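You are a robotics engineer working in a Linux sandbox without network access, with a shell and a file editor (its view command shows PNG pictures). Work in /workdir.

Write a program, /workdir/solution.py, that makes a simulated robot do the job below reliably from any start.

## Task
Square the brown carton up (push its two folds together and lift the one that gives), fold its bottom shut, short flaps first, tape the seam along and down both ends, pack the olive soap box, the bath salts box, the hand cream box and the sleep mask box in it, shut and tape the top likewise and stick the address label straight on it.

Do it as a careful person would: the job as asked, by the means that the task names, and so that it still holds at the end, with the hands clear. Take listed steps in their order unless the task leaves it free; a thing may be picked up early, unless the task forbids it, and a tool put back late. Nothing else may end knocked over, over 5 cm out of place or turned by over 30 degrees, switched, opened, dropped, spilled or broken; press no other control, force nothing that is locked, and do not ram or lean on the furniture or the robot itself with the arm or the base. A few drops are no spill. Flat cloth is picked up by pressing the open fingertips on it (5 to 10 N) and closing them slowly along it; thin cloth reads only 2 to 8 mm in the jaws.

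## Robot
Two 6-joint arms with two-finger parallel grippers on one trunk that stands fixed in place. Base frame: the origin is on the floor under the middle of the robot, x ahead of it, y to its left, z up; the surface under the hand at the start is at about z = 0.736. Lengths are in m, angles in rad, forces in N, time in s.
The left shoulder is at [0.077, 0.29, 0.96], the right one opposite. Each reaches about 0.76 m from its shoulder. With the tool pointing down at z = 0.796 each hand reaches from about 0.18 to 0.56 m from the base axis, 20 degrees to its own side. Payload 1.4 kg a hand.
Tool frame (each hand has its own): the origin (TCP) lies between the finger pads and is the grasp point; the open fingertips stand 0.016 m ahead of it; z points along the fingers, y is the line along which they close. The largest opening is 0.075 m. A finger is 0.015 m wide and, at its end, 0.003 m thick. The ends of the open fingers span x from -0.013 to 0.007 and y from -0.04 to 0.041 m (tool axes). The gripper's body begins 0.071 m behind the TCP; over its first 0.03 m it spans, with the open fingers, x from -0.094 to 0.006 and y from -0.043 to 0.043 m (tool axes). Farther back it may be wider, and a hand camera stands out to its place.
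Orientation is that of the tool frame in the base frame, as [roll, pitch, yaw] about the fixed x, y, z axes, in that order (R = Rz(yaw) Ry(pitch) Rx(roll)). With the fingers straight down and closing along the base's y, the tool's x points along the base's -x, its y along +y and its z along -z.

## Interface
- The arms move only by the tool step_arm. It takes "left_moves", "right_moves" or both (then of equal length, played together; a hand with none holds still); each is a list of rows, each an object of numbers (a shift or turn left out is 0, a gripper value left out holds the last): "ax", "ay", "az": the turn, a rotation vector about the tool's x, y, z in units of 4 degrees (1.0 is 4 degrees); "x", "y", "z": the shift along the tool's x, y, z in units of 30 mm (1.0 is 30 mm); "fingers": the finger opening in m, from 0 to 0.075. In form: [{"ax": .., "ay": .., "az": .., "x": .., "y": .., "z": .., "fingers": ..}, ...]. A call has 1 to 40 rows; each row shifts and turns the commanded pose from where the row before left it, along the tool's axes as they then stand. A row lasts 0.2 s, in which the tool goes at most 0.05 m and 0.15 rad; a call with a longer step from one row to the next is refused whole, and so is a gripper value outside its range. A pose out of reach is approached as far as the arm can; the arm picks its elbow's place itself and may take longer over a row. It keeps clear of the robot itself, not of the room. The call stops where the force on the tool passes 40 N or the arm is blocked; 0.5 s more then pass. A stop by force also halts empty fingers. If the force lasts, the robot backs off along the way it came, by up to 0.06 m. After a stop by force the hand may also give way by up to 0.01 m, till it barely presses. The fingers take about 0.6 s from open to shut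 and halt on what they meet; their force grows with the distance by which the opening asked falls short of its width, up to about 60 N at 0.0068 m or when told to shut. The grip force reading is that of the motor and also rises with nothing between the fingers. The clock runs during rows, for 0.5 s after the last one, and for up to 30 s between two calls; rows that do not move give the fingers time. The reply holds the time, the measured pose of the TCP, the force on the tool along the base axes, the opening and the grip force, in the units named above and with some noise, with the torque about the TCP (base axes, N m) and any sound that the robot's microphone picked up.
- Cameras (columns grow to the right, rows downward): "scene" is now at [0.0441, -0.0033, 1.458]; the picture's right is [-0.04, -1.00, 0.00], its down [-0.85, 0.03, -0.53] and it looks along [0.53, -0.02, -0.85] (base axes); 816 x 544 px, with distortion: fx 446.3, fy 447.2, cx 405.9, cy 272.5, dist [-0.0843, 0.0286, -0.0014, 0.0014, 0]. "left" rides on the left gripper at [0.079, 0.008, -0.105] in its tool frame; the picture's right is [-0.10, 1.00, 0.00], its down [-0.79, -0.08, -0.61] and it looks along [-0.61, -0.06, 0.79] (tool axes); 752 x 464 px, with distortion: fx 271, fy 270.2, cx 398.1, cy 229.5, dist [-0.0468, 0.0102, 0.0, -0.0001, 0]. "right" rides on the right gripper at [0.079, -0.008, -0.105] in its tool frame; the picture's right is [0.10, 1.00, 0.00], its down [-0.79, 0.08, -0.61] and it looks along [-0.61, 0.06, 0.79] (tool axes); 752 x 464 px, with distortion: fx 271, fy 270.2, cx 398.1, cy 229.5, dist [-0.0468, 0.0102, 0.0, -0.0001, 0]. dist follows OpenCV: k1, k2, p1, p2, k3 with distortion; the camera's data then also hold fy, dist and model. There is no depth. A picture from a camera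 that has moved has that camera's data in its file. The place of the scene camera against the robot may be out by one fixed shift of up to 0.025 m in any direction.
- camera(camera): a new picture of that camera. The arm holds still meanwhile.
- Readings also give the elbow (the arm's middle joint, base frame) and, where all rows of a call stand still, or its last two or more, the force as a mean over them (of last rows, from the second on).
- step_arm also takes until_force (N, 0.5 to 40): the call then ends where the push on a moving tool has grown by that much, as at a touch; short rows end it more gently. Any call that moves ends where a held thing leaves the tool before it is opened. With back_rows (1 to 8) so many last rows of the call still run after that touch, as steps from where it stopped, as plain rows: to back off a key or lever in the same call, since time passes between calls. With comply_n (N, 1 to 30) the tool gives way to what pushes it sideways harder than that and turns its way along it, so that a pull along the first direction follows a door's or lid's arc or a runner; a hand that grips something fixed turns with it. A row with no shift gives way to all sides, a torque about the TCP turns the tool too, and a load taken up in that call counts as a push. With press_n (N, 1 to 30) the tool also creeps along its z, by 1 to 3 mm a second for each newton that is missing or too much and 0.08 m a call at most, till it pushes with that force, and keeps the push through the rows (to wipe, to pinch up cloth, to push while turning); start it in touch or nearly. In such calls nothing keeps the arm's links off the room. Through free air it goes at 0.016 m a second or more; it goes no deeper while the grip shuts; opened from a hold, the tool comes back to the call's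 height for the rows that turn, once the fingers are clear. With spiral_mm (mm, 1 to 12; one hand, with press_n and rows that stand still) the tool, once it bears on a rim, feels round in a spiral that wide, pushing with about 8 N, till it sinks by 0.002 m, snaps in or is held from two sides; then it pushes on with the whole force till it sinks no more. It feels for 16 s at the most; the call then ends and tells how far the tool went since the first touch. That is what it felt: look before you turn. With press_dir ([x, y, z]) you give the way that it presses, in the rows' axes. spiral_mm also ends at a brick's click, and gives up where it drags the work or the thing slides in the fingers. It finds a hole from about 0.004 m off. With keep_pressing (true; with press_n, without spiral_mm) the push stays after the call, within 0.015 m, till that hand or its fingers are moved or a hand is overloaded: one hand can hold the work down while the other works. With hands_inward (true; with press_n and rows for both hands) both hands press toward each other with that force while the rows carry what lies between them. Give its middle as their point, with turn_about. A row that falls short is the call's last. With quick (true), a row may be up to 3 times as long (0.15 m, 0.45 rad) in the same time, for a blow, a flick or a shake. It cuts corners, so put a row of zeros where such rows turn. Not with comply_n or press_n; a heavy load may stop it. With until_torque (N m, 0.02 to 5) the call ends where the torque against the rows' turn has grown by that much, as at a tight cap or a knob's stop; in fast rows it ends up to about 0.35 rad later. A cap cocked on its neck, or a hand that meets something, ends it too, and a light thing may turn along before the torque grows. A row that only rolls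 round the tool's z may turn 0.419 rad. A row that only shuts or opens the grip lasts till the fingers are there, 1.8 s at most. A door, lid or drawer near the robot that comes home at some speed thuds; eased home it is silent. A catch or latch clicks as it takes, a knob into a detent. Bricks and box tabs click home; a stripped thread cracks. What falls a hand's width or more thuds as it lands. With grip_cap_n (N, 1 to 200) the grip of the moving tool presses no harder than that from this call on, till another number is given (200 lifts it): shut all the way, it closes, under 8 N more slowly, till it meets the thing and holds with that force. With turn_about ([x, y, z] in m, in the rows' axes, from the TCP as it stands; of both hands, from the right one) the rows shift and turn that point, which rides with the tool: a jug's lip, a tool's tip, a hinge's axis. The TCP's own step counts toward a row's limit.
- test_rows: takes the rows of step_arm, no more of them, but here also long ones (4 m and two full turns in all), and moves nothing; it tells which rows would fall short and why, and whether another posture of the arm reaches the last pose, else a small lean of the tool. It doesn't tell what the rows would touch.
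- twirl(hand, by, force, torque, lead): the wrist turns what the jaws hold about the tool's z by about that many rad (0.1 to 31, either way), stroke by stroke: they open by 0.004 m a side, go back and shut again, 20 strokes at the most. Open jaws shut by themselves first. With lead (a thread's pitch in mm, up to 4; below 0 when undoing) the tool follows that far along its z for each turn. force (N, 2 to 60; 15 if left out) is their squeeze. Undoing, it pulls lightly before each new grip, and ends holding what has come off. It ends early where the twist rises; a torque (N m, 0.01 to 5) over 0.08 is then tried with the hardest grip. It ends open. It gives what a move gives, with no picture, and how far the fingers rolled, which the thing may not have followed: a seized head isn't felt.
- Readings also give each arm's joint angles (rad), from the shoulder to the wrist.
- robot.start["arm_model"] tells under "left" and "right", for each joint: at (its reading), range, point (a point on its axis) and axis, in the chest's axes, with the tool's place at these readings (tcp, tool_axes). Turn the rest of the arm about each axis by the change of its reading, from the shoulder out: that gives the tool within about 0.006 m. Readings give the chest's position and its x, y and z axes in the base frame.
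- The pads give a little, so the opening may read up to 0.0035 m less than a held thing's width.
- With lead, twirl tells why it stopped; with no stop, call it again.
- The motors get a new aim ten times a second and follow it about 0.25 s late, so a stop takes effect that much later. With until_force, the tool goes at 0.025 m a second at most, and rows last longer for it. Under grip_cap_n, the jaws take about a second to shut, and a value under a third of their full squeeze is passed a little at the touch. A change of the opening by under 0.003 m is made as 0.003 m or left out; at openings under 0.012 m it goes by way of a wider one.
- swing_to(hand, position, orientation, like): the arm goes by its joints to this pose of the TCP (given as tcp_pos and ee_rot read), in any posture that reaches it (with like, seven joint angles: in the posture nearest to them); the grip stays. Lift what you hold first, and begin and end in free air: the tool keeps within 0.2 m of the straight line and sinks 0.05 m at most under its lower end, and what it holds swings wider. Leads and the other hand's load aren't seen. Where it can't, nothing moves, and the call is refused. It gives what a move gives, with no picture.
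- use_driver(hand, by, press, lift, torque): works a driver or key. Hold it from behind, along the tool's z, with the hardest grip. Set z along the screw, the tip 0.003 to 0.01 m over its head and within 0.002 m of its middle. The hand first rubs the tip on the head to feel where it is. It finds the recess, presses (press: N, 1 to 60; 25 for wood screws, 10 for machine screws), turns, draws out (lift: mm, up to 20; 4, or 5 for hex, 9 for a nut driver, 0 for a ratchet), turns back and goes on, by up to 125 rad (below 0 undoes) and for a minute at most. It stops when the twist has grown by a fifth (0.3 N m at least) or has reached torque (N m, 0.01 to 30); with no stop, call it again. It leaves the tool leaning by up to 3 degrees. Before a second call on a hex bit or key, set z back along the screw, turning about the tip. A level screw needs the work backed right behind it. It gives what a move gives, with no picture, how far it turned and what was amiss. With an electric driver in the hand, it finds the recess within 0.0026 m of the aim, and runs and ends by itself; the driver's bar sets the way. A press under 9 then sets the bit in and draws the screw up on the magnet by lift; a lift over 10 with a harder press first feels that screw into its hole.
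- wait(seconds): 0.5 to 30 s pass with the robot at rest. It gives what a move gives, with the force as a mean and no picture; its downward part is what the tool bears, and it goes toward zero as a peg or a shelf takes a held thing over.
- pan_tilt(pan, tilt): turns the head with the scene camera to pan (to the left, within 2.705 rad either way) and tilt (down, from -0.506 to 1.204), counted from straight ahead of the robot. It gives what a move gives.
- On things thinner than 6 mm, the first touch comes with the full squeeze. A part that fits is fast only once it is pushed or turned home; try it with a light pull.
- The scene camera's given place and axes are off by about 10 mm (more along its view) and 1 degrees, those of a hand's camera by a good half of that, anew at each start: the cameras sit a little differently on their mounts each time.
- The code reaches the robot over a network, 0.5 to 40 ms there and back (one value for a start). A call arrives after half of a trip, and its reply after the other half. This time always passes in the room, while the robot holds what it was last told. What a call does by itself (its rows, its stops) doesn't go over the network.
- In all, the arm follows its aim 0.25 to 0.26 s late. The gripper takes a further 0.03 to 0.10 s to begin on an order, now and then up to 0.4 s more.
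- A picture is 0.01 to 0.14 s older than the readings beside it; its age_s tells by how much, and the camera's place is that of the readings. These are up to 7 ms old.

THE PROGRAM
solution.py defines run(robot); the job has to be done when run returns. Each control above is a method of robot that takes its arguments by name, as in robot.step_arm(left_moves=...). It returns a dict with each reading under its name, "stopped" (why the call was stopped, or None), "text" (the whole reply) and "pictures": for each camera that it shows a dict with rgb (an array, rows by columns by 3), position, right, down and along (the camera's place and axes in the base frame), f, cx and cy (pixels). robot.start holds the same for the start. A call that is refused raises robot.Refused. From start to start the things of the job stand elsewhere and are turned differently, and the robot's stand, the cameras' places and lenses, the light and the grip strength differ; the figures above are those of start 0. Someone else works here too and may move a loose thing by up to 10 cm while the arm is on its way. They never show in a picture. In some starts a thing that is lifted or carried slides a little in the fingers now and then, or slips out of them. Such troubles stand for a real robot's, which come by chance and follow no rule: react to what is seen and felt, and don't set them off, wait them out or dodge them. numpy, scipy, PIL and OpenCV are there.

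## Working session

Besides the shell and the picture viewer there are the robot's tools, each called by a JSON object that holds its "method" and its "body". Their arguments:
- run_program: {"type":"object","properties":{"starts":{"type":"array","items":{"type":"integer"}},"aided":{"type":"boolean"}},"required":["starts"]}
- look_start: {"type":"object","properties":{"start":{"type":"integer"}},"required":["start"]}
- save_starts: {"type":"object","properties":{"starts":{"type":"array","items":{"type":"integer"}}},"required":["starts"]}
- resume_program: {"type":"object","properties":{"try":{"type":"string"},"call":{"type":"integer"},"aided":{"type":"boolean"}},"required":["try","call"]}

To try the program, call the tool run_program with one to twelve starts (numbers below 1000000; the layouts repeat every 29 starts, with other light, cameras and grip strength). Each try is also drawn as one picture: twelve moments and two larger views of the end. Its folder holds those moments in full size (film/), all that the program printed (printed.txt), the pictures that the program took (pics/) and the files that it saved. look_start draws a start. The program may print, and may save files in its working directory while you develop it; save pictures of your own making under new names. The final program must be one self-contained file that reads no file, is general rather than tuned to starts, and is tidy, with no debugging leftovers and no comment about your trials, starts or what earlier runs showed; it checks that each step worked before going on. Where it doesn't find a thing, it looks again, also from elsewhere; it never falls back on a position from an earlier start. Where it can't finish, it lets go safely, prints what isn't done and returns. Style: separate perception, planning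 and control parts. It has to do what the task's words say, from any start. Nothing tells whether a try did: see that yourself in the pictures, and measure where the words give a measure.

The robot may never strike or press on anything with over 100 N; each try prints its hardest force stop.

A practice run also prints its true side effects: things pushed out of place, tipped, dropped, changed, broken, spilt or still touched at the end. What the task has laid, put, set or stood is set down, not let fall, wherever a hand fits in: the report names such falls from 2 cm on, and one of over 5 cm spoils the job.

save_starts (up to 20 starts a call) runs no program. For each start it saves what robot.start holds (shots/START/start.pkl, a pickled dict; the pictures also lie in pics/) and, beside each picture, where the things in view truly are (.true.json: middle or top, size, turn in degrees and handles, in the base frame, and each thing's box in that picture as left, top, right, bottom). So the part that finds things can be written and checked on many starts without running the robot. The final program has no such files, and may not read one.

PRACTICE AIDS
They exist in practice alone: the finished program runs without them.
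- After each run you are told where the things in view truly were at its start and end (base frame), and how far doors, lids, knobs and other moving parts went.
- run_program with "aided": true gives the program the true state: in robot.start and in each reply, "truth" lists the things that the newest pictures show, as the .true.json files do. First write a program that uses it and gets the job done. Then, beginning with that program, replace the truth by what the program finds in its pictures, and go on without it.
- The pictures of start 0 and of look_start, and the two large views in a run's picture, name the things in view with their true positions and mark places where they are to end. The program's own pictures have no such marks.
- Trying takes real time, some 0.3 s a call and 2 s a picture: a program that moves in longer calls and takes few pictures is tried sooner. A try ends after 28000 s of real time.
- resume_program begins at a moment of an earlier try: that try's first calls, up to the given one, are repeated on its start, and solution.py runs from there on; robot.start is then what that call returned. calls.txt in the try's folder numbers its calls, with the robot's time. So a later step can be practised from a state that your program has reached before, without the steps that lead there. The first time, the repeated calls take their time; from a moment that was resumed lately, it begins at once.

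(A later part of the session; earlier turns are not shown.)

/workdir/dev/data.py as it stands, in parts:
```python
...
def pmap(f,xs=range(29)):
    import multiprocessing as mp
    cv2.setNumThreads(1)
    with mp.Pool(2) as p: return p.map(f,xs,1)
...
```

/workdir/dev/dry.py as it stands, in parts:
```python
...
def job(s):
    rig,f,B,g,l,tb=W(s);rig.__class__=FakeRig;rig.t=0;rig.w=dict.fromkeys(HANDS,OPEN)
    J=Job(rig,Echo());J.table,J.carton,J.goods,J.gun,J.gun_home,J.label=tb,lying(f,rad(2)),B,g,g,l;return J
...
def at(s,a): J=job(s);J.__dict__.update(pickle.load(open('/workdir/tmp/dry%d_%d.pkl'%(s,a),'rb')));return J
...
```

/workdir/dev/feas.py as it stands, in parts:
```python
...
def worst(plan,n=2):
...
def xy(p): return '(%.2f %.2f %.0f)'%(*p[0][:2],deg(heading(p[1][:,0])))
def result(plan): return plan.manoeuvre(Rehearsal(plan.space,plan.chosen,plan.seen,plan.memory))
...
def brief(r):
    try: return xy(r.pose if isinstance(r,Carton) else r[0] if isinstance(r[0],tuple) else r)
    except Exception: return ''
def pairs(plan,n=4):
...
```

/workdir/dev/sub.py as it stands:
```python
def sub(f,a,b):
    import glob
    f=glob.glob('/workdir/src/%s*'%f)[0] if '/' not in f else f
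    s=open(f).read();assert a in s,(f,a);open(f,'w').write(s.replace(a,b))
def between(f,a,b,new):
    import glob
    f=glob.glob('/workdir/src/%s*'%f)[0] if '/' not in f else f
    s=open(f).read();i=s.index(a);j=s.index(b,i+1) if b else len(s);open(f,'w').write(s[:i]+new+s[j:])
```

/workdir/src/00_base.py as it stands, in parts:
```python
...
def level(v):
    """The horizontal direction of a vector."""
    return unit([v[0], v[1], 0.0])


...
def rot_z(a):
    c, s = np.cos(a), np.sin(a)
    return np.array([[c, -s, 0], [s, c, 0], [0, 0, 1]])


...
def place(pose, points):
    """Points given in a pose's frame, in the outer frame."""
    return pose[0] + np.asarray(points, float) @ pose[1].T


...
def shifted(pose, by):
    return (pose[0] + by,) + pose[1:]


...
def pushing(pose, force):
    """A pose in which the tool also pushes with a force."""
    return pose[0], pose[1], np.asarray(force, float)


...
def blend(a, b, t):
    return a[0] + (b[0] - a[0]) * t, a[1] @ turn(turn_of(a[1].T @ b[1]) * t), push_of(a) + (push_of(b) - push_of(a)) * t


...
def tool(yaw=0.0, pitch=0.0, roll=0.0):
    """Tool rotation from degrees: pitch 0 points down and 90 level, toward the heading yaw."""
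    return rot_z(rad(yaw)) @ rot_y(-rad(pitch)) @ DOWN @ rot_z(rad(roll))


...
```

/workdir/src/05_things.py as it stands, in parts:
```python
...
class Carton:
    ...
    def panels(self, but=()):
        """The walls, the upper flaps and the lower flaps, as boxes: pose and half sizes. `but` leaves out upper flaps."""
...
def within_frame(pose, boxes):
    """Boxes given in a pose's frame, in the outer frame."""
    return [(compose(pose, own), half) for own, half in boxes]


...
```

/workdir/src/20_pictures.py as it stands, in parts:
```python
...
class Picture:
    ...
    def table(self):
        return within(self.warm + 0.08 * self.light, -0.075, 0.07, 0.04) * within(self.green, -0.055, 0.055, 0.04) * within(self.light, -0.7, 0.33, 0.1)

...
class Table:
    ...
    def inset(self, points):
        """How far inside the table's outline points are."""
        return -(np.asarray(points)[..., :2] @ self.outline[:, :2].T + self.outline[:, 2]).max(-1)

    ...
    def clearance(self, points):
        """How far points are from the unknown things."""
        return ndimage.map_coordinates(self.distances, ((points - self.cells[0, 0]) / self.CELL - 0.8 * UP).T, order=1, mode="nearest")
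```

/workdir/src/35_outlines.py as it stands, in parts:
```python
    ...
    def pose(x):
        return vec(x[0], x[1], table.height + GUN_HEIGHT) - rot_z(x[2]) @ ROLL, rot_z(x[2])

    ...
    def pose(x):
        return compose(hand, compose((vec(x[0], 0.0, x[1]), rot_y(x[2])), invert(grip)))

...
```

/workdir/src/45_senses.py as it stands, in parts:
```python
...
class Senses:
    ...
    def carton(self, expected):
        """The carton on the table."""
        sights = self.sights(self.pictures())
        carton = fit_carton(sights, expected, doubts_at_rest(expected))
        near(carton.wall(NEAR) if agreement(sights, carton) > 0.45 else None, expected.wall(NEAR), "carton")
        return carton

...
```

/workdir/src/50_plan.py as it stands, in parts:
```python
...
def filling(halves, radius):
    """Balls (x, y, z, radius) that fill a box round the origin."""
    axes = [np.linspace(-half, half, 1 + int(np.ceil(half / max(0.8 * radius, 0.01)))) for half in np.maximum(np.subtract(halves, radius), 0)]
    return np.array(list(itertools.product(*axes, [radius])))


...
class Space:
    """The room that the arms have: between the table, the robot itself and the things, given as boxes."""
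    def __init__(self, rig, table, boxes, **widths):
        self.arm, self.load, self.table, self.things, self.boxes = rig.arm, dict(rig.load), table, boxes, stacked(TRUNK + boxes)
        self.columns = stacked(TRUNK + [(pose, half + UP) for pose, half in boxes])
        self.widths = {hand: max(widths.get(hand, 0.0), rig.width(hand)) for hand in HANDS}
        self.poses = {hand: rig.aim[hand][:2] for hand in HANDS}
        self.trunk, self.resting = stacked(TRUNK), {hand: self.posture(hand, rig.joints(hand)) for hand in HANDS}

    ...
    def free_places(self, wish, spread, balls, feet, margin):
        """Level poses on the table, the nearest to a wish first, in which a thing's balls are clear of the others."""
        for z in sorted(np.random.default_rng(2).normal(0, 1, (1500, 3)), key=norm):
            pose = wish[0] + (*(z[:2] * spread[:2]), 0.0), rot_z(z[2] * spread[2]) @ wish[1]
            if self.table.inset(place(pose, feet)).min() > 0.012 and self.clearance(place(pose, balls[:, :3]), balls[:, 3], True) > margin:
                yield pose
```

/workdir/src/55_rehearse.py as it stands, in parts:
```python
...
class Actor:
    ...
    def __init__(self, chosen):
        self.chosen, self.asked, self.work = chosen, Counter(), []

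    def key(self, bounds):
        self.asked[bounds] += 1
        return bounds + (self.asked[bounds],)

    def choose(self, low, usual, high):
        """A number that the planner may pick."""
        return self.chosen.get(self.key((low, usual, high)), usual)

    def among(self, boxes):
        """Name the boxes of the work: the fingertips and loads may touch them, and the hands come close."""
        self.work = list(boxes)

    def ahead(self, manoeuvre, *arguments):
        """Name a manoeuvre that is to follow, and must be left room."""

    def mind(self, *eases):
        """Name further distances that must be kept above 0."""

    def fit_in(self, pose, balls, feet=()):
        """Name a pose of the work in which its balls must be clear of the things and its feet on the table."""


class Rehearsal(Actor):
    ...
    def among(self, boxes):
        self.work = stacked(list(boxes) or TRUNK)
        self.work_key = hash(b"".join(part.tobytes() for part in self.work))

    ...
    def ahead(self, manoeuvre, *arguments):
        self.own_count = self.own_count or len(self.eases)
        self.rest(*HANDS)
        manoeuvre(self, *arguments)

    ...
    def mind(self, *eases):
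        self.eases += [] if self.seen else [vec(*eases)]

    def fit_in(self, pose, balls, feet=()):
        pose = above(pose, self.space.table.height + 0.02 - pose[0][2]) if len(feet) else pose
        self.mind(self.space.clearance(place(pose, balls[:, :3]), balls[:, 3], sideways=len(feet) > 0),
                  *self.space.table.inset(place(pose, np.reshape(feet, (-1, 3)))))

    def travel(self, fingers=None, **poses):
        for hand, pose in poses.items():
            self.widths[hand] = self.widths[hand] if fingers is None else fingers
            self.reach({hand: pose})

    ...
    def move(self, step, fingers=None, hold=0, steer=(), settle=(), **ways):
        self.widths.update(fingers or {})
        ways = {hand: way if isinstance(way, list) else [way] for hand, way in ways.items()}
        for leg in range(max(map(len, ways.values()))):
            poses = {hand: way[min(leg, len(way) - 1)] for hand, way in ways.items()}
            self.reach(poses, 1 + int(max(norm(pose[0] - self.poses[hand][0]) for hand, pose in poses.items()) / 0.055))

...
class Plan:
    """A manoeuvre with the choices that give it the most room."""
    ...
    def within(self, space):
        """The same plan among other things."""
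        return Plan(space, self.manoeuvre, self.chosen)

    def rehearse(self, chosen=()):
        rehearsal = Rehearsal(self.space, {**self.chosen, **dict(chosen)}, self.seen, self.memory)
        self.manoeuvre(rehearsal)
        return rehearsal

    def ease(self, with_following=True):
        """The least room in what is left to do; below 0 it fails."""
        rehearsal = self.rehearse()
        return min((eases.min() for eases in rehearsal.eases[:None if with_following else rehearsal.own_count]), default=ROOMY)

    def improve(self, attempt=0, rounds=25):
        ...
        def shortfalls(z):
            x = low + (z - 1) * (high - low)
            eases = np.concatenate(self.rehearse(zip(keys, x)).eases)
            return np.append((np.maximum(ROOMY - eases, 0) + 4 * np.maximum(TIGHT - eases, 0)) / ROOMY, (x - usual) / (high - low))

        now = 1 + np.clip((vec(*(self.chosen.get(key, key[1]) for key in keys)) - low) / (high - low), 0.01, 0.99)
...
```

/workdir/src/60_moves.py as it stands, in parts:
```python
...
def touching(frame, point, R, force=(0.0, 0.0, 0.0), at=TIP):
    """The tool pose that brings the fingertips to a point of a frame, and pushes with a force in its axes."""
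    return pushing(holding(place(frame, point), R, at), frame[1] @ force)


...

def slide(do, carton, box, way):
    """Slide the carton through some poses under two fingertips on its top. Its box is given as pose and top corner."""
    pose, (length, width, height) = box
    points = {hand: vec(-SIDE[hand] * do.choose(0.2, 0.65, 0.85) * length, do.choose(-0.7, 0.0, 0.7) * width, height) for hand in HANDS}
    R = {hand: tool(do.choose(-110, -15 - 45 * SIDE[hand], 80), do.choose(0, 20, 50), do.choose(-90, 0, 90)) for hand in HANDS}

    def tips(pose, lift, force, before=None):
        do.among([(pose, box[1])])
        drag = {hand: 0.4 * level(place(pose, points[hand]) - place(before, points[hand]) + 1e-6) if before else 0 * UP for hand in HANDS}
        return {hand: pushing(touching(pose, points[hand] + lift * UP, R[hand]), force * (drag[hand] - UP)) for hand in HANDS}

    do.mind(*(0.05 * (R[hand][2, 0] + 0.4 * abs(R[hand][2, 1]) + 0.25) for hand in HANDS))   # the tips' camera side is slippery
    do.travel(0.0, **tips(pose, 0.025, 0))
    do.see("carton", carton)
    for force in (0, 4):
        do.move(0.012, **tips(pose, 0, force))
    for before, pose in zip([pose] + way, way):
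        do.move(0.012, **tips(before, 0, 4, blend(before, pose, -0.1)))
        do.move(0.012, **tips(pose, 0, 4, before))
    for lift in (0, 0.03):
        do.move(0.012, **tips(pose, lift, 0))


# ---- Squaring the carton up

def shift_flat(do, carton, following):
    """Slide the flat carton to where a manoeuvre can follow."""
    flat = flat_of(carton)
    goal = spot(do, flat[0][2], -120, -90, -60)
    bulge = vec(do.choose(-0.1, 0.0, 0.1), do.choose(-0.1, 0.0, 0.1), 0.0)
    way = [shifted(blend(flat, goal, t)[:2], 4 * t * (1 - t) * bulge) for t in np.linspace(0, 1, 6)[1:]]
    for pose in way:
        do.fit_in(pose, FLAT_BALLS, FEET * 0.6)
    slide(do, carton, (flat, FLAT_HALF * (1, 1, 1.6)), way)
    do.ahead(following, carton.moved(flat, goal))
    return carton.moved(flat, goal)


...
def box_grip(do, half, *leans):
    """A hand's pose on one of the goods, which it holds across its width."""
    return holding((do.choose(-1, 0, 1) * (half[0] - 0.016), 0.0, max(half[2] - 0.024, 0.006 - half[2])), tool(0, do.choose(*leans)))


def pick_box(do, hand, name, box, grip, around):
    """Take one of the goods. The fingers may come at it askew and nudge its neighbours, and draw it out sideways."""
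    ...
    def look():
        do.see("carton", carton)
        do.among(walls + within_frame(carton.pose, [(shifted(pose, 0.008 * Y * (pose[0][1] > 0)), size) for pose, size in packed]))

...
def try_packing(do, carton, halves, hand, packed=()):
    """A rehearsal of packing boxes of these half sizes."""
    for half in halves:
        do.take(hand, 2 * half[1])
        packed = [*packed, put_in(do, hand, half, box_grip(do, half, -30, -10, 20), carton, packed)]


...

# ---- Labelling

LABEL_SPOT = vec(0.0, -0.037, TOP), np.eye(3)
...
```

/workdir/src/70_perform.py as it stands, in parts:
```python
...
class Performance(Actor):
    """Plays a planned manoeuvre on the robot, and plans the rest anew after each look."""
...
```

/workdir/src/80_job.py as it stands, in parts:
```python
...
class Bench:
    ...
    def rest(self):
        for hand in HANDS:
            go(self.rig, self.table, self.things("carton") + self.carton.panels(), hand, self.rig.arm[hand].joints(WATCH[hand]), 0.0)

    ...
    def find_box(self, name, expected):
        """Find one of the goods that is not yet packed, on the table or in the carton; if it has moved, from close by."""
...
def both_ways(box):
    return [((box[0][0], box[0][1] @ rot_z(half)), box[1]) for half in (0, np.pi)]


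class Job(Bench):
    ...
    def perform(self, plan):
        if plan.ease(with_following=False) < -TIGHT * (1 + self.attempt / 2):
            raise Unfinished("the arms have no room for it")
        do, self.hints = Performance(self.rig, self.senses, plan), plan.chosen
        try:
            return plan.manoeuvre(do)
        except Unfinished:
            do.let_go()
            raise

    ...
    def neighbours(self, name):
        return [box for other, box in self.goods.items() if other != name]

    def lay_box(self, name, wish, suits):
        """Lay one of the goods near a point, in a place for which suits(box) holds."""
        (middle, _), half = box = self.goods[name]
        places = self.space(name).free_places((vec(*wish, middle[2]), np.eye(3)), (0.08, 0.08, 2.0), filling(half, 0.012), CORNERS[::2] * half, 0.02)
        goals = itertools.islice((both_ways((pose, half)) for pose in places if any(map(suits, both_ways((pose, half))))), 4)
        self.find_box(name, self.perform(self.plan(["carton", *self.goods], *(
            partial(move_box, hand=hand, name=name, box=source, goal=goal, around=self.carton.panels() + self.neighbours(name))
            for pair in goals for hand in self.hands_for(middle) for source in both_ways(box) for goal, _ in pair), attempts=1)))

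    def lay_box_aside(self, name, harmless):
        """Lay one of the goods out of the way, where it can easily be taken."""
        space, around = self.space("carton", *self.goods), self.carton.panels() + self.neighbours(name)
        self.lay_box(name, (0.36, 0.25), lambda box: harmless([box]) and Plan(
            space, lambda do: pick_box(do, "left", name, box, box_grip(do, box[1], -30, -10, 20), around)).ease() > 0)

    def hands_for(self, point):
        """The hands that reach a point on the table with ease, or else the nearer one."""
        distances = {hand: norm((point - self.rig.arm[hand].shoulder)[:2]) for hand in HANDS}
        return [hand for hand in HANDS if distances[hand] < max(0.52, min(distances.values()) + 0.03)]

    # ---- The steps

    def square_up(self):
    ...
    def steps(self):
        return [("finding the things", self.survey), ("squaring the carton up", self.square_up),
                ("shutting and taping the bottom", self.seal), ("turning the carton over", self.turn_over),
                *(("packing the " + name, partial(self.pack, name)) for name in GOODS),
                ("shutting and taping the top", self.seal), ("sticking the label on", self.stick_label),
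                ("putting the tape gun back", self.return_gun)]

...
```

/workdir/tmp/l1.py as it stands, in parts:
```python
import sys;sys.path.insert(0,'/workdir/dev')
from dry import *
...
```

```bash
cd /workdir && cat > tmp/e.py <<'E'
import sys;sys.path.insert(0,'/workdir/dev')
from sub import *
sub('55','''        self.chosen, self.asked, self.work = chosen, Counter(), []

    def key(self, bounds):
        self.asked[bounds] += 1
        return bounds + (self.asked[bounds],)
''','''        self.chosen, self.asked, self.stage, self.work = chosen, Counter(), 0, []

    def key(self, bounds):
        self.asked[bounds, self.stage] += 1
        return bounds + (self.asked[bounds, self.stage], self.stage)
''')
sub('55','''        self.own_count = self.own_count or len(self.eases)
''','''        self.own_count, self.stage = self.own_count or len(self.eases), self.stage + 1
''')
sub('55','''    def rehearse(self, chosen=()):''','''    def hints(self):
        """The choices as the manoeuvre that follows asks for them."""
        return {**self.chosen, **{(*key[:-1], key[-1] - 1): value for key, value in self.chosen.items() if key[-1]}}

    def rehearse(self, chosen=()):''')
sub('55','''            eases = np.concatenate(self.rehearse(zip(keys, x)).eases)
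            return np.append((np.maximum(ROOMY - eases, 0) + 4 * np.maximum(TIGHT - eases, 0)) / ROOMY, (x - usual) / (high - low))
''','''            rehearsal = self.rehearse(zip(keys, x))
            eases, own = np.concatenate(rehearsal.eases), sum(map(len, rehearsal.eases[:rehearsal.own_count]))
            lacks = (np.maximum(ROOMY - eases, 0) + 4 * np.maximum(TIGHT - eases, 0)) / ROOMY
            return np.r_[lacks[:own], 3 * np.arcsinh(lacks[own:] / 3), (x - usual) / (high - low)]
''')
sub('80','''Performance(self.rig, self.senses, plan), plan.chosen''','''Performance(self.rig, self.senses, plan), plan.hints()''')
E
python3 tmp/e.py
cat > tmp/l2.py <<'E'
import sys;sys.path.insert(0,'/workdir/dev')
from dry import *
def f(s):
    J=job(s);J.rest()
    def lba(name,harmless):
        (middle,_),half=J.goods[name]
        P=list(J.space(name).free_places((vec(.36,.25,middle[2]),np.eye(3)),(.08,.08,2.),filling(half,.012),CORNERS[::2]*half,.02))
        space, around = J.space("carton", *J.goods), J.carton.panels() + J.neighbours(name)
        print(s,name,xy(J.goods[name][0]),len(P))
        for p in P[:200:12]:
            box=(p,half)
            print('  ',xy(p),harmless([box]),[worst(Plan(space, lambda do: pick_box(do, "left", name, b, box_grip(do, half, -30, -10, 20), around)),1) for b in both_ways(box)])
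        raise SystemExit
    J.lay_box_aside=lba
    def lg(harmless):
        P=list(J.space("gun").free_places(J.gun, (0.06, 0.06, 0.3), GUN_BALLS, GUN_FEET, 0.012));print('gun',xy(J.gun),len(P))
        for p in P[::len(P)//10]: print('  ',xy(p),worst(LP[-1].within(Space(J.rig,J.table,LP[-1].space.things+within_frame(p,GUN_BOXES)))))
        raise SystemExit
    J.lay_gun_ready=lg
    pl=J.plan;LP=[]
    def plan(*a,**k): p=pl(*a,**k);LP.append(p);print(s,len(a[0]),p.manoeuvre.func.__name__,brief(result(p)),worst(p,3));return p
    J.plan=plan
    try: J.square_up()
    except SystemExit: pass
f(9)
E
python3 tmp/l2.py &  python3 dev/dry.py "[17]" 1 3 -v | cut -c1-150; wait
```

```text
9 1 open_up (0.45 -0.27 -0) -396 lift_and_shear:157 l.reach, -379 lift_and_shear:139 l.reach, -356 lift_and_shear:143 l.reach
9 5 open_up (0.45 -0.27 -0) -396 lift_and_shear:157 l.reach, -379 lift_and_shear:139 l.reach, -356 lift_and_shear:143 l.reach
9 6 open_up (0.45 -0.27 -0) -396 lift_and_shear:157 l.reach, -379 lift_and_shear:139 l.reach, -356 lift_and_shear:143 l.reach
9 1 shift_flat (0.39 -0.30 -91) -14 lift_and_shear:139 l.self, -12 shift_flat:65 fit, -2 lift:89 l.things
9 5 shift_flat (0.41 -0.27 -93) 10 open_up:102 r.things
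9 olive soap box (0.37 -0.05 89) 0
17 ok sim 454 cpu 77 move_gun*1 shift_flat*1 move_box*2
    move_box(0.34 0.25 -143) 6 put_box:546 l.J6 [48s]
    move_box(0.32 0.16 -31) 12 pick_box:528 l.things [2s]
    shift_flat(0.39 -0.28 -102) 9 lift_and_shear:139 l.self [0s]
    open_up(0.39 -0.27 -102) 9 lift_and_shear:139 l.self [1s]
    stand_up(0.37 -0.14 -93) 8 lift_and_shear:139 l.self [10s]
    move_gun(0.46 -0.58 39) 12 lay_gun:346 r.table [0s]
    tuck(0.37 -0.14 -93) 7 fold_flaps:299 l.J5 [2s]
    fold(0.42 -0.16 -55) 7 fold_flaps:299 l.J5 [1s]
    tape(0.42 -0.16 -55) 9 run_tape:418 r.work [0s]
    lay_down(0.39 -0.15 -94) 7 carry:442 l.self [4s]
    set_upright(0.39 -0.15 -93) 8 put_box:546 r.work [6s]
```

```bash
cd /workdir && sed -n '/^class Table/,$p' src/20_pictures.py; cat > tmp/l3.py <<'E'
import sys;sys.path.insert(0,'/workdir/dev')
from dry import *
J=job(9);n='olive soap box';(m,_),half=J.goods[n];S=J.space(n)
for y in np.arange(.35,0,-.05):
    print('%.2f'%y,' '.join('%4.0f/%3.0f'%(1000*J.table.inset(place((vec(x,y,m[2]),rot_z(1.57)),CORNERS[::2]*half)).min(),1000*S.clearance(place((vec(x,y,m[2]),rot_z(1.57)),filling(half,.012)[:,:3]),.012,True)) for x in np.arange(.26,.56,.03)))
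E
python3 tmp/l3.py
```

```text
class Table:
    """The table top's height and outline, and the room that is taken by whatever stands on it."""

    CELL, LEVELS = 0.01, 30

    def __init__(self, picture, height):
        self.height, self.cells = height, plan_grid(self.CELL, height)
        seen = sample(picture.table() * picture.open, picture.view.project(self.cells)) > 0.5
        labels, _ = ndimage.label(ndimage.binary_opening(seen, np.ones((3, 3))))
        sizes = np.bincount(labels.ravel(), minlength=2)
        sizes[0] = 0
        top = (sizes > max(150, sizes.max() / 8))[labels]
        if not top.any():
            raise Unfinished("the table is not in sight")
        self.bare = self.cells[top]
        self.outline = ConvexHull(self.bare[:, :2]).equations
        self.carve([picture])

    def inset(self, points):
        """How far inside the table's outline points are."""
        return -(np.asarray(points)[..., :2] @ self.outline[:, :2].T + self.outline[:, 2]).max(-1)

    def carve(self, pictures, known=()):
        """Find the room taken by things other than the known boxes.

        Wherever a camera sees through to the table or to a low known thing nothing is, and nothing floats above that."""
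        behind = np.maximum.accumulate(self.inset(self.cells) > 0.03, 0)
        for pose, half in known:
            behind &= (np.abs(local(pose, self.cells)) - half)[..., :2].max(-1) > 0.015
        points = self.cells[behind][:, None] + np.outer(np.arange(self.LEVELS) + 0.8, self.CELL * UP)
        empty = np.zeros(points.shape[:2], bool)
        for picture in pictures:
            clear, low = np.float32(picture.table() > 0.5), 0 * picture.open
            for pose, half in known:
                if half[2] < 0.025 and local(picture.view.pose, corners((pose, half)))[:, 2].min() > 0.03:
                    cv2.fillConvexPoly(low, cv2.convexHull(np.int32(picture.view.project(corners((pose, half + 0.006))))), 1)
            pixels = picture.view.project(points)
            empty |= sample(cv2.erode(clear * picture.open, np.ones((5, 5))), pixels) > 0.5
            empty[:, 7:] |= sample(cv2.erode((clear + low) * picture.open, np.ones((5, 5))), pixels[:, 7:]) > 0.5
        self.heights = np.zeros(behind.shape, int)
        self.heights[behind] = np.minimum.accumulate(~empty, 1).sum(1)
        self.heights = ndimage.grey_opening(self.heights, (2, 2))
        air = np.arange(self.LEVELS + 12) >= self.heights[..., None]
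        self.distances = (ndimage.distance_transform_edt(air) - ndimage.distance_transform_edt(~air) - air) * self.CELL

    def clearance(self, points):
        """How far points are from the unknown things."""
        return ndimage.map_coordinates(self.distances, ((points - self.cells[0, 0]) / self.CELL - 0.8 * UP).T, order=1, mode="nearest")
0.35  -46/ -6  -46/-14  -46/-14  -48/-14  -50/-14  -51/-14  -53/-14  -55/-14  -56/-14  -58/-14  -60/-14
0.30  -22/ -7    4/-14    4/-14    2/-14    0/-14   -1/-24   -3/-34   -5/-23   -6/-14   -8/-14  -11/-14
0.25  -17/ -7   13/-14   42/-14   52/-14   50/-23   49/-48   47/-51   45/-23   44/-14   41/-14   39/-14
0.20  -12/ -7   18/-14   47/-14   77/-14  100/-23   99/-46   97/-46   95/-23   93/-14   91/-14   89/-14
0.15   -9/ -7   21/-14   51/-26   81/-26  111/-14  141/-24  147/-33  145/-29  143/-14  141/-14  139/-14
0.10   -6/ -7   24/-14   54/-32   84/-28  114/-14  144/-24  174/-32  195/-27  193/-14  191/-14  189/-14
0.05   -2/ -7   28/-14   58/-14   88/-15  118/-14  148/-14  177/-14  207/-14  237/-14  241/-20  239/-30
```

```bash
cd /workdir && cat > tmp/e.py <<'E'
import sys;sys.path.insert(0,'/workdir/dev')
from sub import *
sub('50','[(pose, half + UP) for pose, half in boxes]','[(pose, half + (np.abs(pose[1][2]) > 0.7)) for pose, half in boxes]')
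E
python3 tmp/e.py; (python3 dev/dry.py "[9,17]" 1 3 -v | cut -c1-150); cat > tmp/l4.py <<'E'
import sys;sys.path.insert(0,'/workdir/dev')
from dry import *
def f(sa):
    s,a=sa;J=at(s,a);J.hints=();out=[]
    pl=J.plan
    def plan(*a,**k): p=pl(*a,**k);out.append(' '.join(map(str,(s,len(a[0]),p.manoeuvre.func.__name__,p.manoeuvre.keywords.get('hand'),brief(result(p)),worst(p,3),pairs(p,2)))));return p
    J.plan=plan
    try: J.steps()[a][1]()
    except Unfinished as e: out.append(str(e))
    print('\n'.join(out))
pmap(f,eval(sys.argv[1]))
E
python3 tmp/l4.py "[(2,4),(15,4),(27,5),(12,7)]"
```

```text
9 ok sim 470 cpu 57 move_gun*1 shift_flat*1 move_box*2
    move_box(0.33 0.28 51) 11 put_box:547 l.things [30s]
    move_box(0.29 0.16 65) 12 pick_box:528 r.things [2s]
    shift_flat(0.41 -0.27 -93) 10 open_up:102 r.things [0s]
    open_up(0.41 -0.26 -93) 9 lift_and_shear:139 l.self [1s]
    stand_up(0.39 -0.15 -94) 9 lift_and_shear:139 l.self [9s]
    move_gun(0.46 -0.59 39) 11 lay_gun:349 r.reach [0s]
    tuck(0.39 -0.15 -94) 11 fold_flaps:299 l.J5 [2s]
    fold(0.42 -0.16 -55) 9 run_tape:418 r.work [1s]
    tape(0.42 -0.16 -55) 9 run_tape:418 r.work [0s]
    lay_down(0.40 -0.14 -92) 9 carry:442 l.self [3s]
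    set_upright(0.40 -0.14 -89) 9 put_box:546 r.work [6s]
17 ok sim 454 cpu 77 move_gun*1 shift_flat*1 move_box*2
    move_box(0.34 0.25 -143) 6 put_box:546 l.J6 [48s]
    move_box(0.32 0.16 -31) 12 pick_box:528 l.things [2s]
    shift_flat(0.39 -0.28 -102) 9 lift_and_shear:139 l.self [0s]
    open_up(0.39 -0.27 -102) 9 lift_and_shear:139 l.self [1s]
    stand_up(0.37 -0.14 -93) 8 lift_and_shear:139 l.self [9s]
    move_gun(0.46 -0.58 39) 12 lay_gun:346 r.table [0s]
    tuck(0.37 -0.14 -93) 7 fold_flaps:299 l.J5 [2s]
    fold(0.42 -0.16 -55) 7 fold_flaps:299 l.J5 [1s]
    tape(0.42 -0.16 -55) 9 run_tape:418 r.work [0s]
    lay_down(0.39 -0.15 -94) 7 carry:442 l.self [4s]
    set_upright(0.39 -0.15 -93) 8 put_box:546 r.work [6s]
15 1 try_packing right  11 put_box:547 r.work ['ball9 box2 -1', 'ball9 box6 -1']
15 5 pack right (-0.04 0.05 0) -6 pick_box:528 r.work, -0 put_box:546 r.work, -0 put_box:547 r.work ['ball36 box8 -14', 'ball36 box7 -8']
there is no room for it
27 1 try_packing right  4 put_box:546 r.work, 4 put_box:547 r.work ['ball19 box2 -7', 'ball19 box6 -7']
27 4 pack left (0.04 0.05 180) -22 pick_box:528 l.things, -6 pick_box:527 l.things, -0 pick_box:523 l.things ['ball36 box5 -6', 'ball19 box6 3']
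27 4 move_box left (0.29 0.04 67) -7 pick_box:528 l.things, 4 pick_box:527 l.things []
the arms have no room for it
2 1 try_packing right  11 put_box:547 r.work ['ball9 box2 -1', 'ball9 box6 -1']
2 5 pack left (-0.05 0.04 0) -31 put_box:546 l.work, -31 put_box:547 l.work, -4 put_box:549 l.work ['ball36 box7 -39', 'ball35 box7 -16']
2 5 move_box left (0.43 0.05 -31) -10 put_box:545 l.work, -10 put_box:549 l.work, -10 put_box:546 l.work ['ball37 box7 -18', 'ball27 box7 -17']
the arms have no room for it
12 1 try_packing right  8 put_box:546 r.work ['ball9 box4 -0', 'ball8 box4 -0']
12 2 pack left (0.04 -0.01 180) -48 pick_box:528 l.J6, -45 pick_box:527 l.J6, -44 pick_box:523 l.J6 ['ball22 box7 -11', 'ball21 box7 -10']
12 2 move_box left (0.45 0.05 -27) -17 pick_box:527 l.things, -17 pick_box:523 l.things, -16 pick_box:528 l.things []
the arms have no room for it
```

```bash
cd /workdir && cat > tmp/e.py <<'E'
import sys;sys.path.insert(0,'/workdir/dev')
from sub import *
between('60','def slide(do','# ---- Squaring','''def slide(do, box, way, points, look):
    """Slide a box through some poses under closed fingertips, which press on these points of its top, given as shares of its size."""
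    pose, points = box[0], {hand: vec(*point, 1.0) * box[1] for hand, point in points.items()}
    R = {hand: tool(do.choose(-110, -15 - 45 * SIDE[hand], 80), do.choose(0, 20, 55), do.choose(-90, 0, 90)) for hand in points}

    def tips(pose, lift, force, before=None):
        do.among([(pose, box[1])])
        drag = {hand: 0.4 * level(place(pose, points[hand]) - place(before, points[hand]) + 1e-6) if before else 0 * UP for hand in points}
        return {hand: pushing(touching(pose, points[hand] + lift * UP, R[hand]), force * (drag[hand] - UP)) for hand in points}

    do.mind(*(0.05 * (R[hand][2, 0] + 0.4 * abs(R[hand][2, 1]) + 0.25) for hand in points))   # the tips' camera side is slippery
    do.travel(0.0, **tips(pose, 0.025, 0))
    look()
    for force in (0, 4):
        do.move(0.012, **tips(pose, 0, force))
    for before, pose in zip([pose] + way, way):
        do.move(0.012, **tips(before, 0, 4, blend(before, pose, -0.1)))
        do.move(0.012, **tips(pose, 0, 4, before))
    for lift in (0, 0.03):
        do.move(0.012, **tips(pose, lift, 0))


def slide_carton(do, carton, box, way):
    points = {hand: (-SIDE[hand] * do.choose(0.2, 0.65, 0.85), do.choose(-0.7, 0.0, 0.7)) for hand in HANDS}
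    slide(do, box, way, points, partial(do.see, "carton", carton))


''')
sub('60','slide(do, carton, (','slide_carton(do, carton, (')
sub('60','''    """A rehearsal of packing boxes of these half sizes."""
''','''    """A rehearsal of packing boxes of these half sizes. The right hand needs room beside the carton, where it is handed them."""
    do.mind(-0.1 * (carton.pose[0][1] + 0.16) if hand == "right" else 1.0)
''')
sub('60','''# ---- Labelling
''','''def draw_box(do, hand, name, box):
    """Slide one of the goods out of a tight spot, to where it can be taken."""
    shift = vec(do.choose(-0.2, -0.06, 0.1), do.choose(-0.12, 0.0, 0.12), 0.0)
    way = [shifted(box[0], t * shift) for t in (0.3, 0.65, 1.0)]
    for pose in way:
        do.fit_in(pose, filling(box[1] - 0.008, 0.008), CORNERS[::2] * box[1])
    slide(do, box, way, {hand: (0.0, 0.0)}, partial(do.see, "box", box[0], name, box[1], hand))
    do.ahead(lambda do: pick_box(do, hand, name, (way[-1], box[1]), box_grip(do, box[1], -40, 0, 45), TRUNK))
    return way[-1]


# ---- Labelling
''')
between('80','    def lay_box(self','    def lay_box_aside','''    def lay_box(self, name, wish, suits):
        """Lay one of the goods near a point, in a place for which suits(box) holds."""
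        def takings():
            return [dict(hand=hand, name=name, box=box) for box in both_ways(self.goods[name]) for hand in self.hands_for(box[0][0])]

        def moving():
            return self.plan(["carton", *self.goods], *(partial(move_box, **taking, goal=goal, around=self.carton.panels() + self.neighbours(name))
                                                        for pair in goals for taking in takings() for goal, _ in pair), attempts=1)

        (middle, _), half = self.goods[name]
        places = self.space(name).free_places((vec(*wish, middle[2]), np.eye(3)), (0.08, 0.08, 2.0), filling(half, 0.012), CORNERS[::2] * half, 0.02)
        goals = list(itertools.islice((both_ways((pose, half)) for pose in places if any(map(suits, both_ways((pose, half))))), 4))
        plan = moving()
        if plan.ease() < 0:
            drawing = self.plan([name], *(partial(draw_box, **taking) for taking in takings()), attempts=3)
            if drawing.ease() > plan.ease():
                self.find_box(name, self.perform(drawing))
                plan = moving()
        self.find_box(name, self.perform(plan))

''')
E
python3 tmp/e.py; python3 tmp/l4.py "[(2,4),(15,4),(27,5),(12,7)]"
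```

```text
2 1 try_packing right  -3 try_packing:577 fit ['ball9 box2 -2', 'ball9 box6 -2']
2 5 pack left (-0.05 0.04 0) -31 put_box:550 l.work, -31 put_box:551 l.work, -4 put_box:553 l.work ['ball36 box7 -39', 'ball35 box7 -16']
2 1 shift_open None (0.48 -0.26 -85) 10 try_packing:577 fit ['ball9 box2 -1', 'ball9 box6 -1']
2 1 try_packing right  10 try_packing:577 fit ['ball9 box2 -1', 'ball9 box6 -1']
2 5 pack left (-0.05 0.04 0) -27 put_box:550 l.work, -27 put_box:551 l.work, -18 put_box:550 l.reach ['ball33 box7 -35', 'ball32 box7 -31']
2 5 move_box left (0.43 -0.01 -19) 12 put_box:546 l.reach []
2 1 try_packing right  10 try_packing:577 fit ['ball9 box2 -1', 'ball9 box6 -1']
2 5 pack right (-0.05 0.05 0) 11 put_box:551 r.work ['ball9 box2 -1', 'ball9 box6 -1']
12 1 try_packing right  -2 try_packing:577 fit ['ball9 box4 -0', 'ball8 box4 -0']
12 2 pack left (0.04 -0.01 180) -48 pick_box:532 l.J6, -45 pick_box:531 l.J6, -44 pick_box:527 l.J6 ['ball22 box7 -11', 'ball40 box6 -11']
12 1 shift_open None (0.45 -0.26 -85) 10 try_packing:577 fit ['ball9 box0 -0', 'ball9 box4 -0']
12 1 try_packing right  10 try_packing:577 fit ['ball9 box0 -0', 'ball9 box4 -0']
12 2 pack left (0.05 -0.01 180) -47 pick_box:532 l.J6, -44 put_box:550 l.J6, -44 put_box:551 l.J6 ['ball39 box7 -14', 'ball36 box4 -10']
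12 2 move_box left (0.43 0.02 -24) -17 pick_box:531 l.things, -17 pick_box:527 l.things, -16 pick_box:532 l.things []
12 1 draw_box left (0.70 0.09 -44) 10 pick_box:535 l.things []
12 2 move_box left (0.43 -0.01 -19) 10 pick_box:535 l.things []
12 1 try_packing right  10 try_packing:577 fit ['ball9 box0 -0', 'ball9 box4 -0']
12 2 pack right (0.04 -0.02 180) 12 pick_box:527 r.reach ['ball9 box0 -0', 'ball9 box4 -0']
15 1 try_packing right  -2 try_packing:577 fit ['ball9 box2 -1', 'ball9 box6 -1']
15 5 pack right (-0.04 0.05 0) -6 pick_box:532 r.work, -0 put_box:550 r.work, -0 put_box:551 r.work ['ball36 box8 -14', 'ball36 box7 -8']
15 1 shift_open None (0.45 -0.27 -86) 11 try_packing:577 fit ['ball9 box2 -1', 'ball9 box6 -1']
15 1 try_packing right  11 try_packing:577 fit ['ball9 box2 -1', 'ball9 box6 -1']
15 5 pack right (-0.04 0.05 0) 7 pick_box:532 r.reach ['ball9 box6 -1', 'ball9 box2 -1']
27 1 try_packing left  11 put_box:551 l.work ['ball19 box6 -1', 'ball19 box2 -0']
27 4 pack left (0.04 0.05 180) -22 pick_box:532 l.things, -7 pick_box:531 l.things, 1 pick_box:527 l.things ['ball36 box5 -6']
27 4 move_box left (0.32 0.18 -126) -7 pick_box:532 l.things, 4 pick_box:531 l.things, 4 pick_box:535 l.self []
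27 1 draw_box left (0.27 0.16 -3) 8 slide:43 fit []
27 4 move_box left (0.33 0.18 -38) 11 pick_box:532 l.things []
27 1 try_packing left  11 put_box:551 l.work ['ball19 box6 -1', 'ball19 box2 -0']
27 4 pack left (0.04 0.05 180) 11 pick_box:532 l.things ['ball19 box6 -1', 'ball19 box2 -0']
```

```bash
cd /workdir && (python3 dev/dry.py "range(29)" > tmp/dry.txt 2>&1 &) ; sed -n 60,141p src/05_things.py; cat src/35_outlines.py
```

```text
        return vec(*self.pose[0][:2], height), rot_z(heading(self.pose[1][:, 0]))

    def stands(self):
        return self.pose[1][2, 2] > 0.9

    def shut(self, end):
        return self.flaps[end, list(SIDES)].min() > rad(78)

    def at(self, pose):
        return Carton(pose, self.angle, self.flaps)

    def moved(self, source, target):
        """The carton moved so that a frame that is fixed to it comes from one pose to another."""
        return self.at(compose(target, compose(invert(source), self.pose)))

    def folded(self, walls, degrees):
        """The carton with some upper flaps at other angles."""
        flaps = self.flaps.copy()
        flaps[UPPER, list(walls)] = rad(degrees)
        return Carton(self.pose, self.angle, flaps)

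    def inverted(self):
        """The same carton, described with its other end as the upper one."""
        return Carton((self.pose[0], self.pose[1] @ rot_x(np.pi)), np.pi - self.angle, self.flaps[::-1, [FAR, RIGHT, NEAR, LEFT]])


def lying(flat, angle):
    """The carton opened by an angle from flat, still on the same long wall."""
    return Carton(compose(flat, (vec(np.cos(angle) - 1, 0.0, np.sin(angle)) * SHORT / 2 + BOARD * UP, rot_x(SQUARE))), angle)


def flat_of(carton):
    """The pose that the lying carton has when it is flat."""
    R = rot_z(heading(carton.pose[1][:, 0]))
    return carton.wall(NEAR)[0] + R @ (SHORT / 2, 0.0, -BOARD / 2), R


def ways_to_rest(carton, height):
    """How else the carton may have come to rest at its place."""
    spot = carton.footing(height)
    standing = Carton(above(spot, LONG_HINGE + FLAP))
    if not (carton.shut(UPPER) or carton.shut(LOWER)):
        return [lying(spot, rad(angle)) for angle in (2, 26, 60)] + [Carton(standing.pose, rad(angle)) for angle in (55, 82)]
    standing = standing.folded(range(4), 90)
    return [standing, standing.at(compose(spot, ((SHORT / 2 + BOARD) * UP, rot_x(-SQUARE)))), standing.inverted().at(above(spot, TOP))]


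CORNERS = np.array(list(itertools.product((-1.0, 1.0), repeat=3)))
GOODS = ("olive soap box", "bath salts box", "hand cream box", "sleep mask box")
LABEL_HALF = vec(0.057, 0.038, 0.0)           # x along the label, from its free end to its feeder
FEEDER = (vec(0.026, 0.0, -0.0375), np.eye(3)), vec(0.059, 0.06, 0.0375)


def corners(box):
    return place(box[0], CORNERS * box[1])


def stacked(boxes):
    return tuple(np.array(part) for part in zip(*[(pose[0], pose[1], half) for pose, half in boxes]))


def within_frame(pose, boxes):
    """Boxes given in a pose's frame, in the outer frame."""
    return [(compose(pose, own), half) for own, half in boxes]


def drum(x, y, radius, *heights):
    angles = np.linspace(0, 2 * np.pi, 16, endpoint=False)
    return np.array([(x + radius * np.cos(a), y + radius * np.sin(a), z) for z in heights for a in angles])


# The tape gun: x from its handle to its roller, z along the roll's axis and up when it lies on its plate.
GUN_HEIGHT, GUN_WEIGHT = 0.029, 4.3
ROLL, ROLLER, GUN_CENTRE = vec(0.04, 0.01, 0.0), vec(0.141, -0.05, 0.0), vec(0.026, 0.0, -0.01)
HANDLE = (vec(-0.09, -0.018, 0.0), np.eye(3)), vec(0.063, 0.011, 0.015)
GUN_BOXES = [HANDLE, ((ROLL, np.eye(3)), vec(0.048, 0.048, 0.029)), ((vec(0.115, -0.035, 0.0), rot_z(-0.5)), vec(0.042, 0.018, 0.029))]
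GUN_ROOM = (vec(0.0, -0.02, 0.0), np.eye(3)), vec(0.16, 0.085, GUN_HEIGHT)
GUN_BALLS = np.array([(x, -0.018, 0.0, 0.018) for x in (-0.14, -0.115, -0.09, -0.04)]
                     + [(0.04 + 0.028 * np.cos(a), 0.01 + 0.028 * np.sin(a), 0.0, 0.029) for a in np.arange(6) * np.pi / 3]
                     + [(x, y, z, 0.015) for x, y in ((0.141, -0.05), (0.11, -0.033)) for z in (-0.014, 0.014)])
GUN_FEET = drum(0.03, 0.0, 0.05, 0.0)[::4]
GUN_PARTS = [corners(HANDLE), drum(0.04, 0.01, 0.0527, -0.024, 0.024), drum(0.04, 0.01, 0.036, 0.024)]


# ======================================================================================
# Perception: the goods, the tape gun and the label, by their outlines
# ======================================================================================

def covered(view, image, parts):
    """The sum of an image over the outline of some convex parts, given by their corners."""
    outlines = [np.clip(view.project(part), -500, 1500) for part in parts]
    pixels = np.vstack(outlines)
    (x0, y0), (x1, y1) = np.maximum(pixels.min(0), 0).astype(int), np.maximum(pixels.max(0) + 2, 0).astype(int)
    window = image[y0:y1, x0:x1]
    mask = np.zeros(window.shape, np.uint8)
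    for outline in outlines if mask.size else ():
        cv2.fillConvexPoly(mask, cv2.convexHull(np.int32(8 * (outline - (x0, y0)) + 0.5)), 1, shift=3)
    return float(np.vdot(window, mask))


def facing(pictures, point, count):
    """The pictures that show a point best: unhidden, from near and from above."""
    def worth(picture):
        view, away = picture.view, picture.view.pose[0] - point
        shown = sample(picture.open, view.project(point + 0.03 * CORNERS)).mean()
        return (shown * max(unit(away)[2], 0.2)) ** 2 * view.focal[0] / max(norm(away), 0.3)

    return sorted((picture for picture in pictures if worth(picture) > 0), key=worth, reverse=True)[:count]


def fit_outline(shape, sights, starts, spread, prior=0.01):
    """The numbers at which the parts shape(numbers) cover the most evidence, and the mean evidence under them.

    A sight is a picture, its evidence from -1 to 1, and the indices of the parts that this is about."""
    def sums(x, images):
        parts = shape(x)
        return vec(*(covered(picture.view, image, [parts[k] for k in which]) for (picture, _, which), image in zip(sights, images)))

    evidence, shown = [picture.open * image for picture, image, _ in sights], [picture.open for picture, _, _ in sights]
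    areas = sums(starts[0], shown) + 200
    weights = 1 / np.sqrt(areas) / np.sqrt(areas).sum()

    def cover(x):
        return 0.001 / prior * weights @ sums(x, evidence)

    x, _ = max((search(cover, start, spread, np.inf, 15 + 4 * len(start), 1) for start in starts), key=lambda fits: fits[1])
    return x, weights @ sums(x, evidence) / (weights @ (sums(x, shown) + 50))


def plan_view(pictures, mask, grid):
    """The mean of a mask over the pictures that show each point of a grid."""
    total, count = np.zeros((2,) + grid.shape[:-1], np.float32)
    for picture in pictures:
        pixels = picture.view.project(grid)
        total += sample(mask(picture) * picture.open, pixels)
        count += sample(picture.open, pixels)
    return total / (count + 0.15 * len(pictures))


def peak(grid, scores):
    return grid[np.unravel_index(scores.argmax(), scores.shape)]


def find_goods(name, pictures, table, known=None, tumbled=False):
    """One of the boxes as it lies on the table: pose, with x along its length, and half sizes; or None.

    A box that is `known` has kept its size and, unless it may have `tumbled`, the face that it lies on."""
    grid = plan_grid(0.005, table.height + 0.025)
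    votes = plan_view(pictures, lambda picture: picture.print_of(name), grid) * (table.inset(grid) > -0.02)
    votes = cv2.GaussianBlur(votes, (0, 0), 3) - cv2.GaussianBlur(votes, (0, 0), 12)
    votes -= cv2.dilate(plan_view(pictures, Picture.red, grid), np.ones((19, 19)))
    middle = peak(grid, votes if known is None else votes / (1 + (norm(grid - known[0][0], axis=-1) / 0.2) ** 2))
    sights = []
    for picture in facing(pictures, middle, 6):
        foreign = [picture.print_of(other) for other in GOODS if other != name] + [picture.dark()] + [picture.board()] * (name != GOODS[2])
        table_top = cv2.morphologyEx(picture.table(), cv2.MORPH_OPEN, np.ones((5, 5)))
        sights.append((picture, np.maximum(0.4 - 0.6 * np.max(foreign, 0) - 1.2 * table_top, 2 * picture.print_of(name) - 1), [0]))
    if not sights or votes.max() < 0.08:
        return None

    half, floor = (vec(0.038, 0.022, 0.016), table.height) if known is None else (known[1], known[0][0][2] - known[1][2])

    def box(x):
        return (vec(x[0], x[1], floor + x[5]), rot_z(x[2])), np.abs(x[3:])

    starts = [(*middle[:2], yaw, *np.roll(half, face)) for face in range(3 if tumbled else 1) for yaw in rad([0, 60, 120])]
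    x, quality = fit_outline(lambda x: [corners(box(x))], sights, starts, (0.012, 0.012, 0.5, *[0.004 if known is None else 0.0] * 3))
    if x[4] > x[3]:
        x[2:5] = x[2] + SQUARE, x[4], x[3]
    if known is not None and known[0][1][:, 0] @ rot_z(x[2])[:, 0] < 0:
        x[2] += np.pi
    return box(x) if quality > 0.3 else None


def gun_sights(pictures, pose):
    """The evidence for the tape gun near a pose: for its handle with its roll, and for its handle with its hub."""
    sights = []
    for picture in facing(pictures, pose[0], 4):
        red, orange, table = picture.red(), picture.orange(), picture.table()
        hub = local(pose, picture.view.pose[0])[2] > 0.04
        sights += [(picture, 1.4 * np.maximum(red, orange) - 0.6 * table - 0.4, [0, 1]), (picture, 1.7 * red - 0.3 * table - 0.7, [0, 2][:1 + hub])]
    return sights


def find_gun(pictures, table):
    """The pose of the tape gun as it lies on the table, or None."""
    grid = plan_grid(0.005, table.height + 2 * GUN_HEIGHT)
    red, orange = (plan_view(pictures, mask, grid) * (table.inset(grid) > -0.1) for mask in (Picture.red, Picture.orange))
    hub = peak(grid, cv2.GaussianBlur(red, (0, 0), 4) * cv2.GaussianBlur(orange, (0, 0), 9))
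    yaw = max(rad(np.arange(0, 360, 4)), key=lambda yaw: sample(red, (place(
        (hub, rot_z(yaw)), HANDLE[0][0] - ROLL + np.outer(np.linspace(-0.06, 0.06, 20), X)) - grid[0, 0])[:, 1::-1] / 0.005).sum())

    def pose(x):
        return vec(x[0], x[1], table.height + GUN_HEIGHT) - rot_z(x[2]) @ ROLL, rot_z(x[2])

    sights = gun_sights(pictures, pose((*hub[:2], yaw)))
    if not sights:
        return None
    x, quality = fit_outline(lambda x: [place(pose(x), part) for part in GUN_PARTS], sights, [(*hub[:2], yaw)], (0.01, 0.01, 0.1), 0.002)
    return pose(x) if quality > 0.45 else None


def find_gun_grip(pictures, hand, grip):
    """The hand's pose on the gun that it holds, which may have slid and tipped between the fingers; or None."""
    def pose(x):
        return compose(hand, compose((vec(x[0], 0.0, x[1]), rot_y(x[2])), invert(grip)))

    x, quality = fit_outline(lambda x: [place(pose(x), part) for part in GUN_PARTS], gun_sights(pictures, pose(np.zeros(3))),
                             [np.zeros(3)], (0.005, 0.003, 0.08), 0.3)
    return compose(invert(pose(x)), hand) if quality > 0.45 else None


def find_rectangle(grid, inside, around, half):
    """The pose in a level grid of the rectangle that best holds one mask and is ringed by another, and how well, up to 2."""
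    pitch = grid[1, 0, 0] - grid[0, 0, 0]
    steps = np.arange(-int(norm(half) / pitch) - 6, int(norm(half) / pitch) + 7) * pitch
    offsets = np.stack(np.meshgrid(steps, steps, [0.0], indexing="ij"), -1)[:, :, 0]
    fits = []
    for yaw in rad(np.arange(-90, 90, 3)):
        beyond = (np.abs(offsets @ rot_z(yaw)) - half)[..., :2].max(-1)
        scores = sum(cv2.filter2D(np.float32(mask), -1, np.float32(kernel / kernel.sum()))
                     for mask, kernel in ((inside, beyond < 0), (around, (beyond > 0) & (beyond < 0.022))))
        fits.append(((peak(grid, scores), rot_z(yaw)), scores.max()))
    return max(fits, key=lambda one: one[1])


def fit_label(pictures, guess, spread):
    """The label's pose near a guess, level, with the spread of its x, y, z and turn; or None."""
    def pose(x):
        return guess[0] + x[:3], guess[1] @ rot_z(x[3])

    sights = [(picture, 2 * cv2.morphologyEx(picture.white(), cv2.MORPH_CLOSE, np.ones((11, 11))) - 1, [0])
              for picture in facing(pictures, guess[0], 4)]
    if not sights:
        return None
    x, quality = fit_outline(lambda x: [corners((pose(x), LABEL_HALF))], sights, [np.zeros(4)], spread, 0.002)
    return pose(x) if quality > 0.4 else None


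def find_label(pictures, table):
    """The label's pose on its feeder, or None."""
    grid = plan_grid(0.005, table.height + 2 * FEEDER[1][2])
    white, dark = (plan_view(pictures, mask, grid) * (table.inset(grid) > 0) for mask in (Picture.white, Picture.dark))
    return fit_label(pictures, find_rectangle(grid, white - dark / 2, dark - white, LABEL_HALF)[0], (0.01, 0.01, 0.0005, 0.15))


def find_flat_carton(picture, table):
    """The flat carton's rough pose, or None: on the table under its middle, x from the fold beside the upper short wall."""
    grid = plan_grid(0.005, table.height + 0.01)
    pixels = picture.view.project(grid)
    board = sample(picture.board() * within(picture.light, -0.6, 0.4, 0.2), pixels) * (table.inset(grid) > -0.02)
    board = np.where(sample(picture.open, pixels) > 0.5, board, 0.3)
    (middle, R), score = find_rectangle(grid, board, -board, FLAT_HALF)

    def slit_light(pose):
        lines = [[(x, y, 0.012) for y in np.arange(0.06, 0.115, 0.004)] for x in (SHORT - LONG) / 2 + np.arange(-0.016, 0.017, 0.001)]
        return sum(sample(picture.light, picture.view.project(place(pose, lines * vec(1, s, 1)))).mean(1).min() for s in (-1, 1))

    return min(((middle - 0.01 * UP, rot_z(half) @ R) for half in (0, np.pi)), key=slit_light) if score > 0.45 else None
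```

```bash
cd /workdir && sleep 570; cat tmp/dry.txt | cut -c1-140
```

```text
0 ok sim 842 cpu 38 move_gun*2 move_box*3
1 ok sim 817 cpu 45 move_gun*2 move_box*2
3 ok sim 907 cpu 65 move_gun*2 shift_shut*1 move_box*4
    open_up(0.40 -0.34 -98) -2 lift_and_shear:143 l.self [3s]
    stand_up(0.38 -0.15 -92) -2 lift_and_shear:143 l.self [0s]
2 ok sim 988 cpu 85 move_gun*2 shift_open*2 shift_shut*1 move_box*4
    move_gun(0.46 -0.58 39) -4 take_gun:340 r.reach, -2 take_gun:343 r.reach [2s]
    set_upright(0.47 -0.14 -92) -2 try_packing:577 fit [11s]
    move_gun(0.70 -0.45 22) -4 lay_gun:353 r.reach, 4 move_gun:360 r.reach [0s]
4 ok sim 893 cpu 57 move_gun*2 move_box*5
    tuck(0.38 -0.24 -96) 1 fold_flaps:282 r.J6 [3s]
    fold(0.42 -0.17 -55) 1 fold_flaps:282 r.J6 [7s]
5 ok sim 899 cpu 48 move_gun*2 move_box*4
6 ok sim 878 cpu 43 move_gun*2 move_box*4
7 ok sim 883 cpu 68 move_gun*2 shift_flat*1 move_box*3
8 ok sim 855 cpu 65 move_gun*2 shift_open*1 move_box*2
10 ok sim 872 cpu 58 move_gun*2 shift_flat*1 shift_shut*1 move_box*2
9 FAIL 9 sticking the label on: the left arm has no free way sim 948 cpu 96 move_gun*1 shift_flat*1 shift_open*1 shift_shut*1 move_box*6
    tuck(0.36 -0.24 -97) -3 fold_flaps:282 r.J6, 4 fold_flaps:286 r.J6 [2s]
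    shift_shut(0.41 -0.15 -74) -2 take_label:624 l.work, -1 take_label:622 l.work [4s]
    take_label -2 take_label:624 l.work, -1 take_label:622 l.work [1s]
11 ok sim 909 cpu 61 move_gun*2 move_box*4
12 ok sim 880 cpu 89 move_gun*2 move_box*4
13 ok sim 908 cpu 55 move_gun*2 shift_flat*1 move_box*4
14 ok sim 866 cpu 42 move_gun*2 move_box*4
15 ok sim 851 cpu 43 move_gun*2 shift_shut*1 move_box*2
16 ok sim 883 cpu 49 move_gun*2 move_box*4
    take_label 1 lay_label:656 arms, 1 lay_label:655 r.J4 [1s]
    lay_label 1 lay_label:656 arms, 1 lay_label:655 r.J4 [0s]
```

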